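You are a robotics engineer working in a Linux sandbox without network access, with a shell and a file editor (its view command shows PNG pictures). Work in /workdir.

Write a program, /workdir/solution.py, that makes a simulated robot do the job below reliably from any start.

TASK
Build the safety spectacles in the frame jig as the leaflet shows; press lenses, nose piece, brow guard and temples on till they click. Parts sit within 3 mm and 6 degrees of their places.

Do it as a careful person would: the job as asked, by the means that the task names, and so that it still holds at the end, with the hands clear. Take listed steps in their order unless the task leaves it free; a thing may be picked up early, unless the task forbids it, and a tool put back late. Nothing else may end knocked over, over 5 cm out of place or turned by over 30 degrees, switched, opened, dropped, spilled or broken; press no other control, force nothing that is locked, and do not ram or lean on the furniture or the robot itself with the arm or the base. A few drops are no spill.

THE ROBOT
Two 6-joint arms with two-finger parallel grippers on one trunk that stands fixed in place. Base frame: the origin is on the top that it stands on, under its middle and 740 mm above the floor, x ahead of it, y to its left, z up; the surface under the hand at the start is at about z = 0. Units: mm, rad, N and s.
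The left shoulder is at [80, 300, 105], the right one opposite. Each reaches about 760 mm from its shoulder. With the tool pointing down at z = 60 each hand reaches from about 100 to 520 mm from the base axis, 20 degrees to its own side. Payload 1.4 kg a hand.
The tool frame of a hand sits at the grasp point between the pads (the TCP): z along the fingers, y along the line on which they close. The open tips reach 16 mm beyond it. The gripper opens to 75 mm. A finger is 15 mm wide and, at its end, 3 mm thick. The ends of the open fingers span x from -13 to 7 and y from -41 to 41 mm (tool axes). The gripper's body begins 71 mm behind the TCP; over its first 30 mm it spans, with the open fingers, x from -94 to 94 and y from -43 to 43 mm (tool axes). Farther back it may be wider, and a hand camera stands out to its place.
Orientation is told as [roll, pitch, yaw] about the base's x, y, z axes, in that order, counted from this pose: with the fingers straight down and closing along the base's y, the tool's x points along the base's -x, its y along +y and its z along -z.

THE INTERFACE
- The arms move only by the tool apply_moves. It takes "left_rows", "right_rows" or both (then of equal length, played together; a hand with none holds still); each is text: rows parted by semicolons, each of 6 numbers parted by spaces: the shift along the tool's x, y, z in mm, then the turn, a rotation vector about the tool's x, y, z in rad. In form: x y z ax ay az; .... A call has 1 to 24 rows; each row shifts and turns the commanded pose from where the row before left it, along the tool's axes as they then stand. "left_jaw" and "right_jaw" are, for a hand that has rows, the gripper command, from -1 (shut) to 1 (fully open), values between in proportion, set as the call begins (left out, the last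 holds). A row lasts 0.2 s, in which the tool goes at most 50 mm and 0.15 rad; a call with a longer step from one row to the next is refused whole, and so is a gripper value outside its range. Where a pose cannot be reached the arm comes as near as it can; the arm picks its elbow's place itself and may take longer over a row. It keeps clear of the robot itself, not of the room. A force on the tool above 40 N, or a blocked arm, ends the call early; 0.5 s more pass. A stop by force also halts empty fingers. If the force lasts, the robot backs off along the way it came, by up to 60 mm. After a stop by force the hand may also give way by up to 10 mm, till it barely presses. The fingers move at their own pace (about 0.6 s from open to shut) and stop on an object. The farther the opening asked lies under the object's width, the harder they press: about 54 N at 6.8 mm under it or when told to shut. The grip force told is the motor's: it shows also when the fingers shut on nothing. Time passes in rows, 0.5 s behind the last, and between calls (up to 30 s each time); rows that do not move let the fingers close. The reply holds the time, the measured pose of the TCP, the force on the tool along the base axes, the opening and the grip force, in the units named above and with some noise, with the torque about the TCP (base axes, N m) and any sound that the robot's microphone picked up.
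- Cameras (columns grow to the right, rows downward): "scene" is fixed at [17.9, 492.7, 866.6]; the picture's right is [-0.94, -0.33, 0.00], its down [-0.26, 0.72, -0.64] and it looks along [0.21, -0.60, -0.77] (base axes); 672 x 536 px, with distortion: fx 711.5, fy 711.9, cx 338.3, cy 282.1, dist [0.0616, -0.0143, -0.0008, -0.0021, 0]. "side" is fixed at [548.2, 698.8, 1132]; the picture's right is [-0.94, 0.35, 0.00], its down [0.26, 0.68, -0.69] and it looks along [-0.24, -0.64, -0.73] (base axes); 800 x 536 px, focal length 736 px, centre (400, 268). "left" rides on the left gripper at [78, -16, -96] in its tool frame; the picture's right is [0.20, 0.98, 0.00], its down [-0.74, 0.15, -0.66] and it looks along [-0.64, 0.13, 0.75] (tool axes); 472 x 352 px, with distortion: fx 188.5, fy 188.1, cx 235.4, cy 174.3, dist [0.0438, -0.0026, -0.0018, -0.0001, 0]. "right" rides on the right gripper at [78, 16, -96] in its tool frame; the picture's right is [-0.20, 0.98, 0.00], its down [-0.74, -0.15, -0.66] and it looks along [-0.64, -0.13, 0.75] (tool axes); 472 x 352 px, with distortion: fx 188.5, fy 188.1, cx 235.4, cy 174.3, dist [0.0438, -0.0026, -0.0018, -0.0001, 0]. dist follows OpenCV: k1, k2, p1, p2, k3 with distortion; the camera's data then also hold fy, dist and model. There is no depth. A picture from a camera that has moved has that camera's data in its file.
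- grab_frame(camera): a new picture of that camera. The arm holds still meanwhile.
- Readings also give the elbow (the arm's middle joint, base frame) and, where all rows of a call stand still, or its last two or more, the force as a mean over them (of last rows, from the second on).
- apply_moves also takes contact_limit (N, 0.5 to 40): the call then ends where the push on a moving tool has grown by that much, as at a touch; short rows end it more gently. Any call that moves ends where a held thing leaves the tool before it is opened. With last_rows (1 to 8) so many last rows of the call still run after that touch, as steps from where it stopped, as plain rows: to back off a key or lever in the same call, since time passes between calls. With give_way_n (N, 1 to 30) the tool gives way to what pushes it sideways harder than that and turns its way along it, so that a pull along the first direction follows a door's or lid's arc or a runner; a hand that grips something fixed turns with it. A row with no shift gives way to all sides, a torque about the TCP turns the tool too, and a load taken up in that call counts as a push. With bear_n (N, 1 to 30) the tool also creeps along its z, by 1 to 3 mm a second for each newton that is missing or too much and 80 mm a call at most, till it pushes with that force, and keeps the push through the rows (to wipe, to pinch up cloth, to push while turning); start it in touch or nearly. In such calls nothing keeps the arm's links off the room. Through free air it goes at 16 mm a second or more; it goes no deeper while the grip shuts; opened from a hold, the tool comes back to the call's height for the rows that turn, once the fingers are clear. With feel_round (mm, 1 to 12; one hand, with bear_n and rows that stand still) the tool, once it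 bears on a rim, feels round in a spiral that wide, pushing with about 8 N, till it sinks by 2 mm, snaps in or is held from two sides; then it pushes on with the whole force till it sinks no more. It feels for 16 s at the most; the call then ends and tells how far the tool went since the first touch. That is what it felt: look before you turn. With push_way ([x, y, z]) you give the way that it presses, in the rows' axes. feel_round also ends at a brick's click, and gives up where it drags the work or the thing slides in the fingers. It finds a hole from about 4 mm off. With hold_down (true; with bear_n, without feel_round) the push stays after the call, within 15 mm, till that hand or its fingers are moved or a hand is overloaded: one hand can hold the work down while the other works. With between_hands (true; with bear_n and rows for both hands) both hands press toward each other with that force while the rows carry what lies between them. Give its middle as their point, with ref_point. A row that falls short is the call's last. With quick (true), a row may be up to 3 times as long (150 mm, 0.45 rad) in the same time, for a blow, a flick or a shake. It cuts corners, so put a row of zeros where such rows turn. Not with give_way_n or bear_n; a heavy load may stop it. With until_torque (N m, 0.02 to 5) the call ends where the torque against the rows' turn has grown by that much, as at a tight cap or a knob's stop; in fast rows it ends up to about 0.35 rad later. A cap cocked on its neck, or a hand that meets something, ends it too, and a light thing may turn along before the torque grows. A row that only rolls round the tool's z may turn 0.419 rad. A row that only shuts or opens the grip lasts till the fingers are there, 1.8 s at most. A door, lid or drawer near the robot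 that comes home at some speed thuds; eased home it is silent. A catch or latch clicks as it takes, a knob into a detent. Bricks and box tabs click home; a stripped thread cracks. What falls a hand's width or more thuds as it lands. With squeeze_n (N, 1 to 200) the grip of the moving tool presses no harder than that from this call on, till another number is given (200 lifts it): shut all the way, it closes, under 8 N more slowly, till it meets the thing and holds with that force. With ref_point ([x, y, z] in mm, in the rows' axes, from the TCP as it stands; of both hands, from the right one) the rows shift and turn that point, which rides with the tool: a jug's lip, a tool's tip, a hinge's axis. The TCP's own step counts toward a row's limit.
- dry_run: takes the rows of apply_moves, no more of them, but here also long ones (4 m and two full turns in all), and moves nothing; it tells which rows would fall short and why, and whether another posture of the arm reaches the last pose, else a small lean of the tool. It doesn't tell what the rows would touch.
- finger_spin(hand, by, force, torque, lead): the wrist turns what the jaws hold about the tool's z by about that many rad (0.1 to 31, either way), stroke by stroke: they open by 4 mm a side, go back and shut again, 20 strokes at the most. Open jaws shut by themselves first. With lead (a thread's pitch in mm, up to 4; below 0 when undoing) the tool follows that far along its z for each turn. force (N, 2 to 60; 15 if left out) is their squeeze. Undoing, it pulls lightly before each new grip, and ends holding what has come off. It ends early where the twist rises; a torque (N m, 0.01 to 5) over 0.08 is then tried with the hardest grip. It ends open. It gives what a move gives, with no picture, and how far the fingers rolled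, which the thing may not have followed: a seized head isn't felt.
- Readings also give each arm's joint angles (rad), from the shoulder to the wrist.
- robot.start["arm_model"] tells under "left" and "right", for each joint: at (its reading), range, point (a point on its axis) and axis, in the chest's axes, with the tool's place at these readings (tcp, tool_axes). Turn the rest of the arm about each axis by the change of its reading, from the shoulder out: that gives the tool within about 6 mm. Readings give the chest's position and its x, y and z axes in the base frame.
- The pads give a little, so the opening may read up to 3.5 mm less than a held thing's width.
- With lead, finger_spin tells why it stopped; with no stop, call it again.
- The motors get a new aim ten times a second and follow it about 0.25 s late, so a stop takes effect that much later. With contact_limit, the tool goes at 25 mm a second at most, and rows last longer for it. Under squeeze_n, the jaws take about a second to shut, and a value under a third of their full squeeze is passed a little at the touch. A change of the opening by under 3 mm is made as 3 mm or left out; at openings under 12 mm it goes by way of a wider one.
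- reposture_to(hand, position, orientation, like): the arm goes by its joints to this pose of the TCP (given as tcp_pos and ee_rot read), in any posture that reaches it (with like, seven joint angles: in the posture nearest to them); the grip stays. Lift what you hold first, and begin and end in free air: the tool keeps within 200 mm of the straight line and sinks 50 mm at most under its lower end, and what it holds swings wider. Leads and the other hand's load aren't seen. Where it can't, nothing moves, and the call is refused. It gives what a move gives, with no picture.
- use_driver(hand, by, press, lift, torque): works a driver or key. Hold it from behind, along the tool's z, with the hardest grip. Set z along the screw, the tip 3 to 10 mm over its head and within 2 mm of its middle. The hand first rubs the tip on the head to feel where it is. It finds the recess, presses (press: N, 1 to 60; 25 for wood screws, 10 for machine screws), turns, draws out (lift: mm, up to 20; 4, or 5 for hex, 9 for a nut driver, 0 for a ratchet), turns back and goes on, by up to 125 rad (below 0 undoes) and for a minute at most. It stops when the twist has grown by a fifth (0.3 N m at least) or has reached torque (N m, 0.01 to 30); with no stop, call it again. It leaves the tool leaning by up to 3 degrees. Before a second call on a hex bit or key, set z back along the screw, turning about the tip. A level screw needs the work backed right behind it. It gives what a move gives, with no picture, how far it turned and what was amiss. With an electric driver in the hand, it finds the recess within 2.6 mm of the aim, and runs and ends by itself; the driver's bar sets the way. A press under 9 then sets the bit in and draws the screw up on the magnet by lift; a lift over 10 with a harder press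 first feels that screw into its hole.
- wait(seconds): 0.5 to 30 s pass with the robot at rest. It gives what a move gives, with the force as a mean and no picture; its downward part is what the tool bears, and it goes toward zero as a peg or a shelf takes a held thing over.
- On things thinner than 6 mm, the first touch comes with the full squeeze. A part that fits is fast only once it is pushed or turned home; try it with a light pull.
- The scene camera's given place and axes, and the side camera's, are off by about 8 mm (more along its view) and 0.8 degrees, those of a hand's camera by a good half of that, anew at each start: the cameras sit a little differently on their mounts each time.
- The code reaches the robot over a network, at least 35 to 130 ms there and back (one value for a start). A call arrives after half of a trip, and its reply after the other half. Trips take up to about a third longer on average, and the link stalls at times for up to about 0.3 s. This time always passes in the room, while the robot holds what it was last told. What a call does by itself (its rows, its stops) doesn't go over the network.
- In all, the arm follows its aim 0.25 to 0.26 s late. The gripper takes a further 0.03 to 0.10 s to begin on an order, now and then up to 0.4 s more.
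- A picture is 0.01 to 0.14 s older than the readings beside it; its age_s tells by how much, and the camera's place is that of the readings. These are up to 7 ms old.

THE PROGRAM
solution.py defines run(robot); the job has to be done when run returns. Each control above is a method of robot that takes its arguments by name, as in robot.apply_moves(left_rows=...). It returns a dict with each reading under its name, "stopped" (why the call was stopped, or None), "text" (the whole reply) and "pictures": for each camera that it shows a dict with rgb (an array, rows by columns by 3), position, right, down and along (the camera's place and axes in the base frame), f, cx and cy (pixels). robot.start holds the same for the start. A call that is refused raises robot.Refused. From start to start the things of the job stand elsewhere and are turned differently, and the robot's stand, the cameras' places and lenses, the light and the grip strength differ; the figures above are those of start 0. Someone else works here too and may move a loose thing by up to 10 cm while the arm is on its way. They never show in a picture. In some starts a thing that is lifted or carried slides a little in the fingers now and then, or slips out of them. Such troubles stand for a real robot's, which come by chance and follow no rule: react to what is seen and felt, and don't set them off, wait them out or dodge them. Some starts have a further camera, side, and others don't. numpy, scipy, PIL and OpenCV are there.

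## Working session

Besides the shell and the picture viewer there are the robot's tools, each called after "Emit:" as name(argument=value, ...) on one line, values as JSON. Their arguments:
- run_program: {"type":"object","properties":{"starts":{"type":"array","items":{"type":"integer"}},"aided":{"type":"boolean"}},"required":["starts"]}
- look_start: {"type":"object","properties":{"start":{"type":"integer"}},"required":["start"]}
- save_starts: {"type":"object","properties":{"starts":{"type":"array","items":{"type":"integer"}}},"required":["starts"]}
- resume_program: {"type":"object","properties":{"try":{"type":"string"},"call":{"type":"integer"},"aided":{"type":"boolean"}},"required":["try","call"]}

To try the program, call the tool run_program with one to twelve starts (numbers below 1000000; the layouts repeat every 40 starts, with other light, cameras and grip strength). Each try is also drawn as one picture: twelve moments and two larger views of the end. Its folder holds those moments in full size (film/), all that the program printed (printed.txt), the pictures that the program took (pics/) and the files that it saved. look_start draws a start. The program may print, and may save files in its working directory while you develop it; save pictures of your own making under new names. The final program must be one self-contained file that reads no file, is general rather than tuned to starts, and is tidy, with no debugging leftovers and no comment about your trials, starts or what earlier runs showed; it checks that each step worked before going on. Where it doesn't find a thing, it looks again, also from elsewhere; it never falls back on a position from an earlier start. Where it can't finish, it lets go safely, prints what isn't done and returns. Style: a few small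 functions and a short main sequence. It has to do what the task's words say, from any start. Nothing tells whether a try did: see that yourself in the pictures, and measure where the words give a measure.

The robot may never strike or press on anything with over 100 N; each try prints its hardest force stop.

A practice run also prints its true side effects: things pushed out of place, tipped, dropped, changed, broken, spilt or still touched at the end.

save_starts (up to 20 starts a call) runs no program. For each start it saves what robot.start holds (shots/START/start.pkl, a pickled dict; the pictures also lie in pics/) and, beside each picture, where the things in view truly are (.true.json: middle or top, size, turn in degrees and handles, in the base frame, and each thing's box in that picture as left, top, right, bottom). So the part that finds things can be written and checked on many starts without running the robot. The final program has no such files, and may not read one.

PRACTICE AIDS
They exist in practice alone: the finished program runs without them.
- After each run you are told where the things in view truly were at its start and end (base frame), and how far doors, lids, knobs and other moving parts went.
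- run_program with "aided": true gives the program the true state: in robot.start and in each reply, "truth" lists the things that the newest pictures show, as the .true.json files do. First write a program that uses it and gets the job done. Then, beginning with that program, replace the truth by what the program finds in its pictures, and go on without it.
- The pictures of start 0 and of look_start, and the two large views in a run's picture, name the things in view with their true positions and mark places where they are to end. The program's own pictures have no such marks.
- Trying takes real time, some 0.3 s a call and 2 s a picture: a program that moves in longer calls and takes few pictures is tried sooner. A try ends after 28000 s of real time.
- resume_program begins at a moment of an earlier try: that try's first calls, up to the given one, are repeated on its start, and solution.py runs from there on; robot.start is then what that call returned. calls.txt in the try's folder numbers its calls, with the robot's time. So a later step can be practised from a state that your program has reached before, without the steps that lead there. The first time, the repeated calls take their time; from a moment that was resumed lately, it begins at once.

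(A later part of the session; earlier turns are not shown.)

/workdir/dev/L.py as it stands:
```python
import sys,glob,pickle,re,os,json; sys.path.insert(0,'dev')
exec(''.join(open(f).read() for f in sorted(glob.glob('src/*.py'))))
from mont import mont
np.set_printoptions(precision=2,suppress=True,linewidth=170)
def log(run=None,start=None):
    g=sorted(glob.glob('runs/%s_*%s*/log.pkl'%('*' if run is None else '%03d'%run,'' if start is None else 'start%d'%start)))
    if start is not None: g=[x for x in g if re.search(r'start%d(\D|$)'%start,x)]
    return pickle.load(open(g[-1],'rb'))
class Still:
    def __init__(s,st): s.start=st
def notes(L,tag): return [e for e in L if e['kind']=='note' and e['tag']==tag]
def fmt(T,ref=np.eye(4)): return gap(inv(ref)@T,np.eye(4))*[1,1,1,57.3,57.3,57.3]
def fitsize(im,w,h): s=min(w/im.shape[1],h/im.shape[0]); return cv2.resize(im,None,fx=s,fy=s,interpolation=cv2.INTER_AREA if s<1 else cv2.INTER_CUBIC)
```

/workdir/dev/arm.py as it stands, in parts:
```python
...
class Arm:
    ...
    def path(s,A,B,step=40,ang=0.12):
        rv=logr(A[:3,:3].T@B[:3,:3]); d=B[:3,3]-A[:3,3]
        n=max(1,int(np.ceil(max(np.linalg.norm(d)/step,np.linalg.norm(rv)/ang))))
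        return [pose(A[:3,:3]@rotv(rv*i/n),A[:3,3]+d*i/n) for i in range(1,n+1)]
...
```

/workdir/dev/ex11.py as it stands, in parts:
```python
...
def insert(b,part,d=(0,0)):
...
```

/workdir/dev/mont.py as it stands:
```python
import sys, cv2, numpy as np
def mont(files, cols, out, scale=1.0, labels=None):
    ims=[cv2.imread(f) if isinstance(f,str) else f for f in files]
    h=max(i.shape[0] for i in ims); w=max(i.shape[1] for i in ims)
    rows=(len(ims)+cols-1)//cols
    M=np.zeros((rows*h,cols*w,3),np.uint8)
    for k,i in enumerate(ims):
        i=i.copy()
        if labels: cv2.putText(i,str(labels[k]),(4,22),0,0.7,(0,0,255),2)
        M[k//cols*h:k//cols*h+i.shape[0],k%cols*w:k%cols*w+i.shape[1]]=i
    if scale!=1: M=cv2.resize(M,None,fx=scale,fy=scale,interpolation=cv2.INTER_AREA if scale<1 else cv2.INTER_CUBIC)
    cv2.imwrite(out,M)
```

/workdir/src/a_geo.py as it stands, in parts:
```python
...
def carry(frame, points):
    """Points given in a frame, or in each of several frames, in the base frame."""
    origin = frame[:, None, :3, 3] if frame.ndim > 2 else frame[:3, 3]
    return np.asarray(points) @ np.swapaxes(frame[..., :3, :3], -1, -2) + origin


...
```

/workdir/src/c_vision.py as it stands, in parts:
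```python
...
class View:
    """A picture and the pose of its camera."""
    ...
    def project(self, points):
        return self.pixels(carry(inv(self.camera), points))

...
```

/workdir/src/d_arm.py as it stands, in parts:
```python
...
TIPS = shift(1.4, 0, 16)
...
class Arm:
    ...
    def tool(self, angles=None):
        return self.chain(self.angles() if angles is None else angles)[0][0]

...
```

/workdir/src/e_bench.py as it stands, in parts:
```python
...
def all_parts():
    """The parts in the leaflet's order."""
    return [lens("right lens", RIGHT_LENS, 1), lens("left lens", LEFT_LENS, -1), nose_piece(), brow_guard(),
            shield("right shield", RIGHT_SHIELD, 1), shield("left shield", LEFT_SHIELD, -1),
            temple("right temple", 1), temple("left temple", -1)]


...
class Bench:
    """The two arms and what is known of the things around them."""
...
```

```bash
cd /workdir
python dev/sn.py 19 1 zoom=3 79 88 126 137; cp v/s.png v/a.png; python dev/sn.py 19 0 list | cut -c1-900; python dev/sn.py 19 0 zoom=3 88-100 141-152; python - <<'E'
import cv2,numpy as np
a,b=cv2.imread('/workdir/v/a.png'),cv2.imread('/workdir/v/s.png'); w=min(a.shape[1],b.shape[1]); cv2.imwrite('/workdir/v/s.png',np.vstack([a[:,:w],b[:,:w]]))
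E
grep -A1 "sight" runs/019_start1/printed.txt | head -12 | cut -c1-200;  grep -A1 "sight" runs/019_start0/printed.txt | head -12 | cut -c1-200
```

```text
[(48, 'right temple', 1, ''), (50, 'left temple', 1, ''), (66, 'right lens', 1, ''), (66, 'left lens', 1, ''), (68, 'right lens', 1, ''), (68, 'left lens', 1, ''), (72, 'right lens', 1, ''), (80, 'right lens', 1, ''), (90, 'right lens', 1, ''), (99, 'right lens', 1, ''), (107, 'right lens', 1, 'touch'), (119, 'right lens', 1, 'on'), (122, 'right lens', 1, 'done'), (124, 'left lens', 1, ''), (128, 'left lens', 1, ''), (136, 'left lens', 1, ''), (144, 'left lens', 1, ''), (151, 'left lens', 1, 'touch'), (162, 'left lens', 1, 'touch'), (173, 'left lens', 1, 'touch'), (184, 'left lens', 1, 'touch'), (195, 'left lens', 1, 'touch'), (206, 'left lens', 1, 'touch'), (217, 'left lens', 1, 'touch'), (255, 'left lens', 1, 'on'), (259, None, 1, ''), (275, 'left lens', 1, 'done'), (279, 'nose piece', 2, ''), (283, 'nose piece', 1, ''), (285, 'nose piece', 1, ''), (307, 'nose piece', 2, ''), (310, 'no
  sight 79  frame [ 348.5  -183.05   -1.53   -0.      0.09  -89.48] slid [ 1.31 -0.24  0.66 -0.07 -2.62 -0.07] [0.88 0.52] [323  71] [-0.27 -0.05]
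   off [ 0.05  4.54 19.9   0.5   2.81 -0.04]
--
  sight 88 touch frame [ 349.9  -184.49   -2.34    0.17    0.25  -89.86] slid [ 0.77 -0.28  0.16 -0.05  1.98 -0.09] [0.88 0.6 ] [244  81] [-0.24 -0.37]
   off [-0.78 -3.53  2.51 -0.57 -1.19  0.12]
--
  sight 126  frame [ 350.28 -182.59   -0.4    -0.19   -0.07  -89.03] slid [ 2.81 -0.05  0.82  0.14 -3.76 -0.1 ] [0.75 0.6 ] [191  90] [-0.15  0.18]
   off [ 7.49  0.67 16.34  0.16  3.75 -0.96]
--
  sight 137 touch frame [ 350.17 -184.17   -1.97   -0.04    0.23  -88.74] slid [-0.46 -0.22  0.27  0.1  -1.02 -0.2 ] [0.86 0.44] [183  67] [-0.19  0.03]
   off [-1.66 -2.07  2.43 -0.15  1.41 -0.26]
--
  sight 90  frame [ 352.06 -185.73   -0.54    0.01   -0.13  -90.47] slid [ 0.24 -0.16  0.11  0.1  -0.21 -0.12] [0.85 0.41] [236  54] [-0.03 -0.04]
   off [-3.33 -0.48 19.17 -0.27 -0.03  0.35]
--
  sight 97 touch frame [ 350.52 -184.17   -0.4     0.03   -0.03  -90.71] slid [-0.27  0.13  0.08 -0.03  0.19 -0.01] [0.85 0.19] [137  25] [-0.02  0.01]
TROUBLE 97 the frame or the part in hand is not as expected
  sight 99  frame [ 348.72 -186.04   -0.03   -0.1    -0.07  -91.  ] slid [ 1.86 -0.37 -0.01 -0.1  -1.75 -0.05] [0.93 0.41] [240  55] [-0.03  0.16]
   off [-0.22  1.27 14.96 -0.28  1.75  0.81]
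--
  sight 107 touch frame [ 349.14 -184.89   -0.22   -0.26   -0.1   -90.74] slid [-2.05  0.02  1.42 -0.04  1.57  0.1 ] [0.86 0.41] [132  55] [-0.16 -0.12]
   off [-0.53 -3.73  2.7  -0.   -1.61 -0.41]
--
  sight 144  frame [ 352.21 -182.95    0.06   -0.15   -0.11  -89.7 ] slid [ 2.83 -0.37  0.07 -0.22 -3.77  0.12] [0.91 0.53] [182  81] [-0.05  0.24]
```

View /workdir/v/s.png

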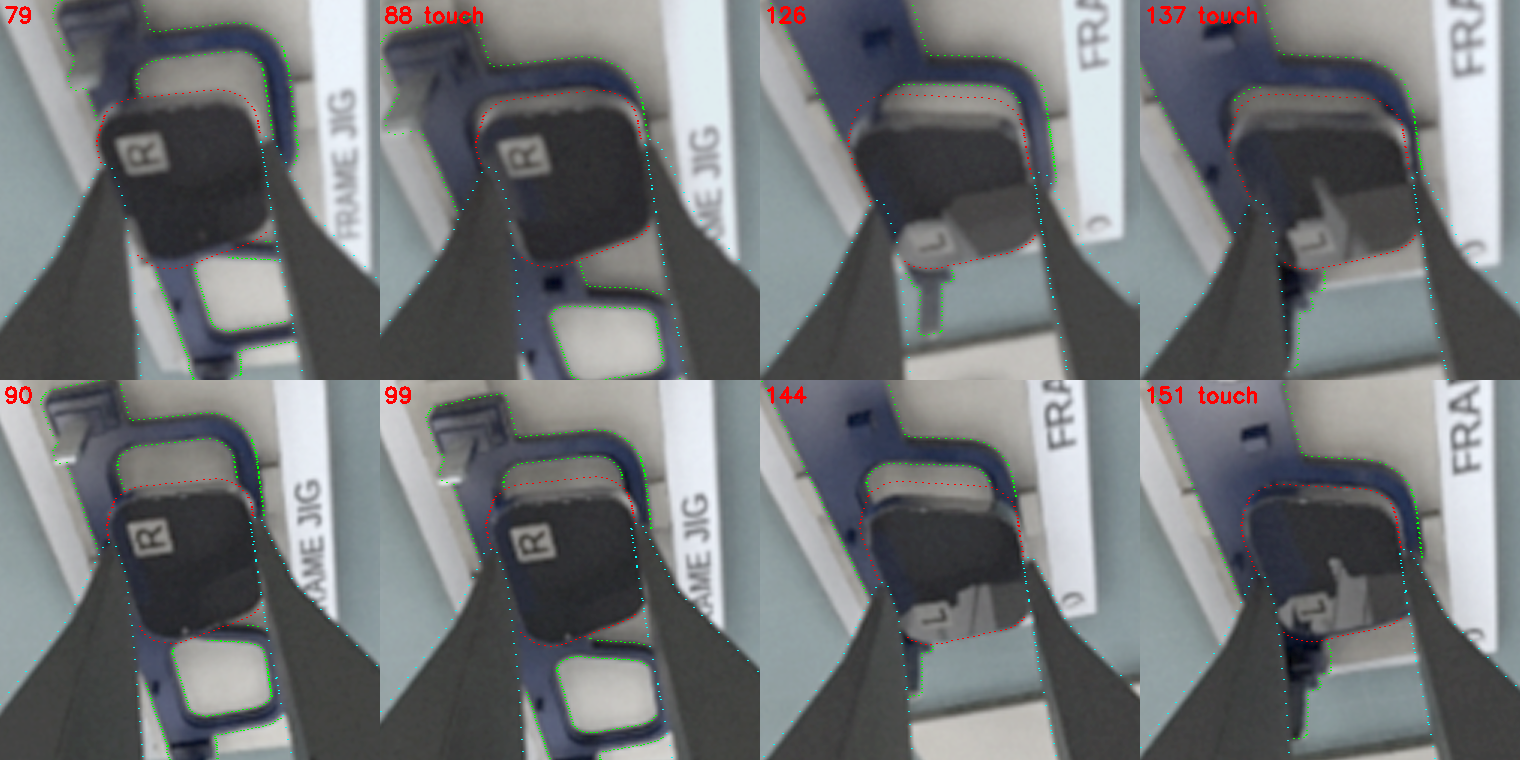

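```bash
cd /workdir; cat > /tmp/a.py <<'E'
import sys; sys.path.insert(0,'dev')
from L import *
ims=[];lab=[]; P={p.name:p for p in all_parts()}
for key,ns in (((19,1),(56,59,68,106,109,117)),((19,0),(68,72,80,124,128,136))):
  for e in notes(log(*key),'snap'):
    if e['n'] in ns and (e['n'] not in(56,68) or e['part']=='right lens'):
        p=e['views'][0]; v=View(p,p['camera']); sh=P[e['part']].shape; c=v.project(carry(e['place'],[sh.middle]))[0]; z=4.6; W=460
        M=np.array([[z,0,W/2-z*c[0]],[0,z,W/2-z*c[1]]]); im=cv2.warpAffine(p['rgb'][...,::-1],M,(W,W),flags=cv2.INTER_CUBIC); im=(255*(im/255.)**.7).astype(np.uint8)
        for zz,col in((0,(0,255,0)),(5.8,(0,0,255))):
            pts=sh.face.points[::3].copy(); pts[:,2]=zz
            for u in v.project(carry(e['place'],pts)): x,y=np.round(M@[*u,1]).astype(int); cv2.rectangle(im,(x,y),(x+1,y),col,-1)
        ims.append(im); lab.append(f"{e['n']} {carry(inv(e['place']),v.camera[:3,3]).round()}")
mont(ims,4,'v/s.png',1,lab)
E
python /tmp/a.py
```

```text
(no output)
```

View /workdir/v/s.png

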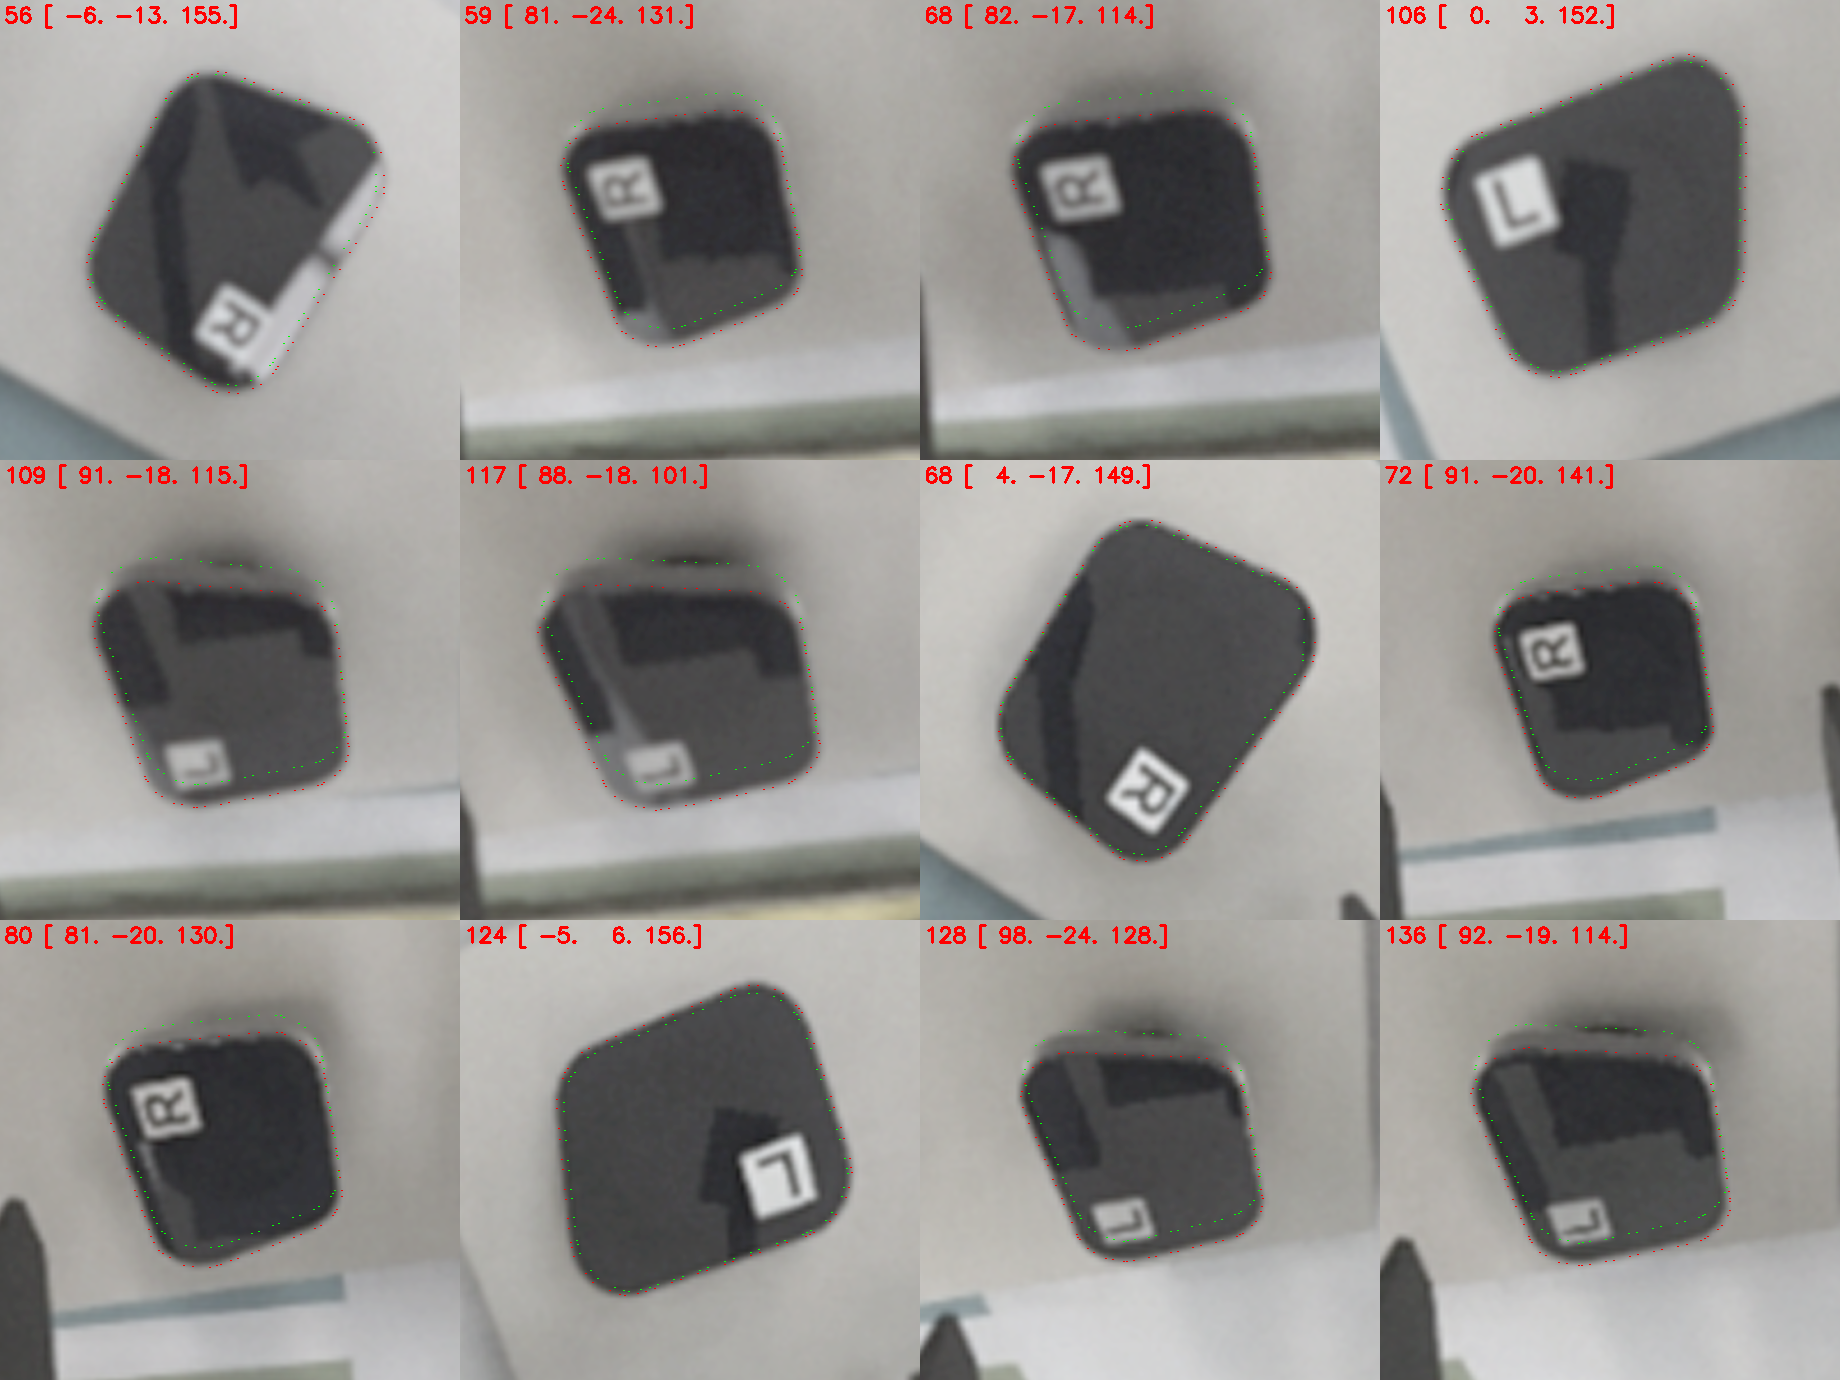

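```bash
cd /workdir; cat dev/tr.py | head -30; cat > dev/sl.py <<'E'
"""true pose of carried things in the tool: RUN START"""
from L import *
L=log(int(sys.argv[1]),int(sys.argv[2])); S=pickle.loads(notes(L,'state')[0]['state']); b=Bench(Still(L[0]['rep'])); R=b.right; R.__dict__.update(S['arms'][0]); old=None
for e in L:
    if e['kind']=='apply_moves' and 'right_rows' in e['kw']:
        r=R.reply=e['rep']
        if r['right_gripper_force']<3 or r['right_gripper_width']<.5: old=None; continue
        T=R.tool()
        for t in r.get('truth') or []:
            if 'centre' in t and any(k in t['name'] for k in('lens','nose','guard','shield','temple')) and 'board' not in t['name']:
                c=carry(inv(T@TIPS),t['centre'])
                if norm(c)<(40 if 'temple' in t['name'] or 'guard' in t['name'] else 24):
                    if old is None or old[0]!=t['name'] or norm(c-old[1])>1.5 or t.get('tilt')!=old[2]:
                        print(e['n'],t['name'],c.round(1),'w',r['right_gripper_width'],'tilt',t.get('tilt'),'tooltilt %.0f'%np.degrees(np.arccos(-T[2,2])),'z',t['centre'][2]); old=(t['name'],c,t.get('tilt'))
E
python dev/sl.py 19 0 | awk '$1<480' | head -120
```

```text
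NAMES={'right lens':'right safety lens','left lens':'left safety lens','nose piece':'nose piece','brow guard':'brow guard','right shield':'right side shield','left shield':'left side shield'}
def true_frame(things):
    t=[t for t in things if t['name']=='frame front'][0]; return shift(*t['centre'][:2])@turn(z=t['yaw'])
def true_place(part,things):
    if 'temple' in part.name:
        ts=sorted({tuple(t['centre']):t for t in things if t['name']=='click temple' and t['foot_top_z'][0]<20}.values(),key=lambda t:t['centre'][0])
        if not ts: return None
        t=ts[-1 if 'right' in part.name else 0]; R=turn(z=t['yaw']-180)
    else:
        ts=[t for t in things if t['name']==NAMES[part.name]]
        if not ts: return None
        t=ts[0]; R=turn(z=t['yaw'])@turn(x=t['tilt'] if 'guard' in part.name else 0)
    return shift(*t['centre'])@R@shift(*-part.shape.middle)
86 right safety lens [-5.6  0.4  3.6] w 34.8 tilt 1 tooltilt 2 z 23.0
89 right safety lens [-6.8  0.3 -0.6] w 34.8 tilt 1 tooltilt 3 z 46.0
91 right safety lens [-7.7  0.3  0. ] w 34.8 tilt 0 tooltilt 2 z 37.0
92 right safety lens [-6.6  0.6 -0. ] w 34.8 tilt 1 tooltilt 3 z 37.0
94 right safety lens [-6.3 -0.7 -0.1] w 34.8 tilt 2 tooltilt 4 z 38.0
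98 right safety lens [-7.5  0.1  0.5] w 34.8 tilt 1 tooltilt 3 z 41.0
100 right safety lens [-5.3  0.1  0.4] w 34.8 tilt 1 tooltilt 4 z 37.0
102 right safety lens [-6.3 -1.   0.3] w 34.8 tilt 2 tooltilt 4 z 37.0
110 right safety lens [-5.9 -0.7 -0.2] w 34.8 tilt 3 tooltilt 5 z 30.0
113 right safety lens [-4.9 -1.  -1.3] w 34.8 tilt 3 tooltilt 5 z 29.0
116 right safety lens [-4.8 -2.9 -4.9] w 34.8 tilt 3 tooltilt 5 z 28.0
117 right safety lens [-4.7 -4.5 -6.1] w 34.8 tilt 2 tooltilt 5 z 28.0
118 right safety lens [-6.2 -0.4  0.1] w 34.8 tilt 2 tooltilt 6 z 29.0
140 left safety lens [7.6 1.9 3.5] w 34.8 tilt 2 tooltilt 9 z 23.0
143 left safety lens [6.3 0.2 0.2] w 34.8 tilt 3 tooltilt 8 z 47.0
146 left safety lens [ 5.5  0.3 -0.3] w 34.8 tilt 4 tooltilt 5 z 35.0
147 left safety lens [ 6.6  0.3 -0.5] w 34.8 tilt 5 tooltilt 4 z 34.0
149 left safety lens [ 5.9 -0.2 -0.5] w 34.8 tilt 6 tooltilt 3 z 32.0
150 left safety lens [ 5.6  0.1 -0.3] w 34.8 tilt 7 tooltilt 2 z 31.0
155 left safety lens [5.2 1.  0.9] w 34.8 tilt 7 tooltilt 3 z 31.0
170 left safety lens [ 5.5 -0.6  1. ] w 34.8 tilt 7 tooltilt 3 z 31.0
193 left safety lens [5.6 0.  0.2] w 34.8 tilt 6 tooltilt 3 z 32.0
194 left safety lens [5.1 0.1 0.9] w 34.8 tilt 7 tooltilt 3 z 31.0
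218 left safety lens [ 5.9 -0.4  1. ] w 34.8 tilt 8 tooltilt 4 z 32.0
219 left safety lens [ 5.5 -0.6  0.9] w 34.8 tilt 7 tooltilt 4 z 32.0
227 left safety lens [ 5.8 -0.8  0.9] w 34.8 tilt 8 tooltilt 3 z 31.0
229 left safety lens [ 5.8 -0.2 -0.1] w 34.8 tilt 9 tooltilt 4 z 31.0
234 left safety lens [ 6.4 -1.1 -3.4] w 34.8 tilt 9 tooltilt 4 z 30.0
235 left safety lens [ 5.3 -2.9 -6.1] w 34.8 tilt 8 tooltilt 5 z 30.0
236 left safety lens [ 4.9 -0.3  0.7] w 34.8 tilt 8 tooltilt 4 z 30.0
250 left safety lens [ 5.9 -0.4 -0.9] w 34.8 tilt 8 tooltilt 5 z 30.0
252 left safety lens [ 5.7 -1.2 -4.2] w 34.8 tilt 8 tooltilt 5 z 30.0
253 left safety lens [ 4.8 -2.9 -6.3] w 34.8 tilt 8 tooltilt 6 z 30.0
254 left safety lens [ 6.2 -0.9  0.4] w 34.8 tilt 8 tooltilt 5 z 30.0
297 nose piece [-17.6  -1.    3.6] w 9.6 tilt 1 tooltilt 8 z 7.0
300 nose piece [-16.5  -0.3   4.5] w 9.0 tilt 2 tooltilt 7 z 31.0
301 nose piece [-15.7   0.6   4.1] w 9.0 tilt 4 tooltilt 6 z 102.0
320 nose piece [ 3.6  0.2 -0.9] w 11.0 tilt 0 tooltilt 3 z 7.0
323 nose piece [ 5.7  1.4 -0.4] w 11.3 tilt 2 tooltilt 1 z 56.0
325 nose piece [ 6.1  1.  -0.1] w 13.9 tilt 3 tooltilt 1 z 47.0
329 nose piece [ 5.  -0.3 -0.5] w 13.9 tilt 1 tooltilt 1 z 39.0
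333 nose piece [ 5.   0.1 -0.6] w 13.9 tilt 2 tooltilt 2 z 40.0
369 brow guard [-8.8  6.   2. ] w 11.0 tilt 91 tooltilt 9 z 4.0
372 brow guard [-8.5  0.   1.4] w 11.0 tilt 68 tooltilt 54 z 276.0
373 brow guard [-10.9   2.6  -0.3] w 11.0 tilt 70 tooltilt 55 z 185.0
404 brow guard [-17.4   2.3  -1.4] w 7.0 tilt 65 tooltilt 67 z 141.0
409 brow guard [-16.1  -1.2   0.7] w 7.0 tilt 12 tooltilt 12 z 105.0
410 brow guard [-17.2  -0.8   0.7] w 7.0 tilt 1 tooltilt 0 z 54.0
412 brow guard [-17.1  -0.5   1.1] w 7.0 tilt 3 tooltilt 1 z 49.0
416 brow guard [-18.3   0.5   1.1] w 7.0 tilt 4 tooltilt 2 z 49.0
419 brow guard [-18.7   0.1   1.4] w 7.0 tilt 3 tooltilt 2 z 48.0
421 brow guard [-18.6  -0.1   0.4] w 7.0 tilt 2 tooltilt 1 z 43.0
424 brow guard [-18.9   0.1   1.1] w 7.0 tilt 3 tooltilt 2 z 46.0
433 brow guard [-18.6   0.1   1.2] w 7.0 tilt 2 tooltilt 1 z 39.0
435 brow guard [-18.8   0.1   0.9] w 7.0 tilt 0 tooltilt 1 z 38.0
438 brow guard [-17.4   0.7  -0.3] w 7.0 tilt 0 tooltilt 1 z 38.0
440 brow guard [-18.5  -0.1   0.8] w 7.0 tilt 0 tooltilt 1 z 37.0
454 right side shield [12.   2.6 -1.2] w 0.9 tilt 0 tooltilt 20 z 29.0
456 right side shield [13.1  5.  -1.8] w 0.9 tilt 1 tooltilt 19 z 97.0
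458 right side shield [13.3  4.7 -2. ] w 0.9 tilt 0 tooltilt 20 z 86.0
459 right side shield [12.8  3.7 -2.1] w 0.9 tilt 1 tooltilt 21 z 87.0
460 right side shield [13.1  3.9 -1.8] w 0.9 tilt 0 tooltilt 20 z 86.0
464 right side shield [13.3  3.5 -1.9] w 0.9 tilt 1 tooltilt 20 z 86.0
465 right side shield [13.1  3.8 -1.7] w 0.9 tilt 0 tooltilt 20 z 86.0
466 right side shield [12.7  3.5 -1.4] w 0.9 tilt 2 tooltilt 17 z 73.0
467 right side shield [12.6  3.5 -1.5] w 0.9 tilt 3 tooltilt 17 z 72.0
469 right side shield [13.   3.4 -1.2] w 0.9 tilt 4 tooltilt 16 z 66.0
471 right side shield [12.3  3.9 -2.1] w 0.9 tilt 2 tooltilt 18 z 60.0
```

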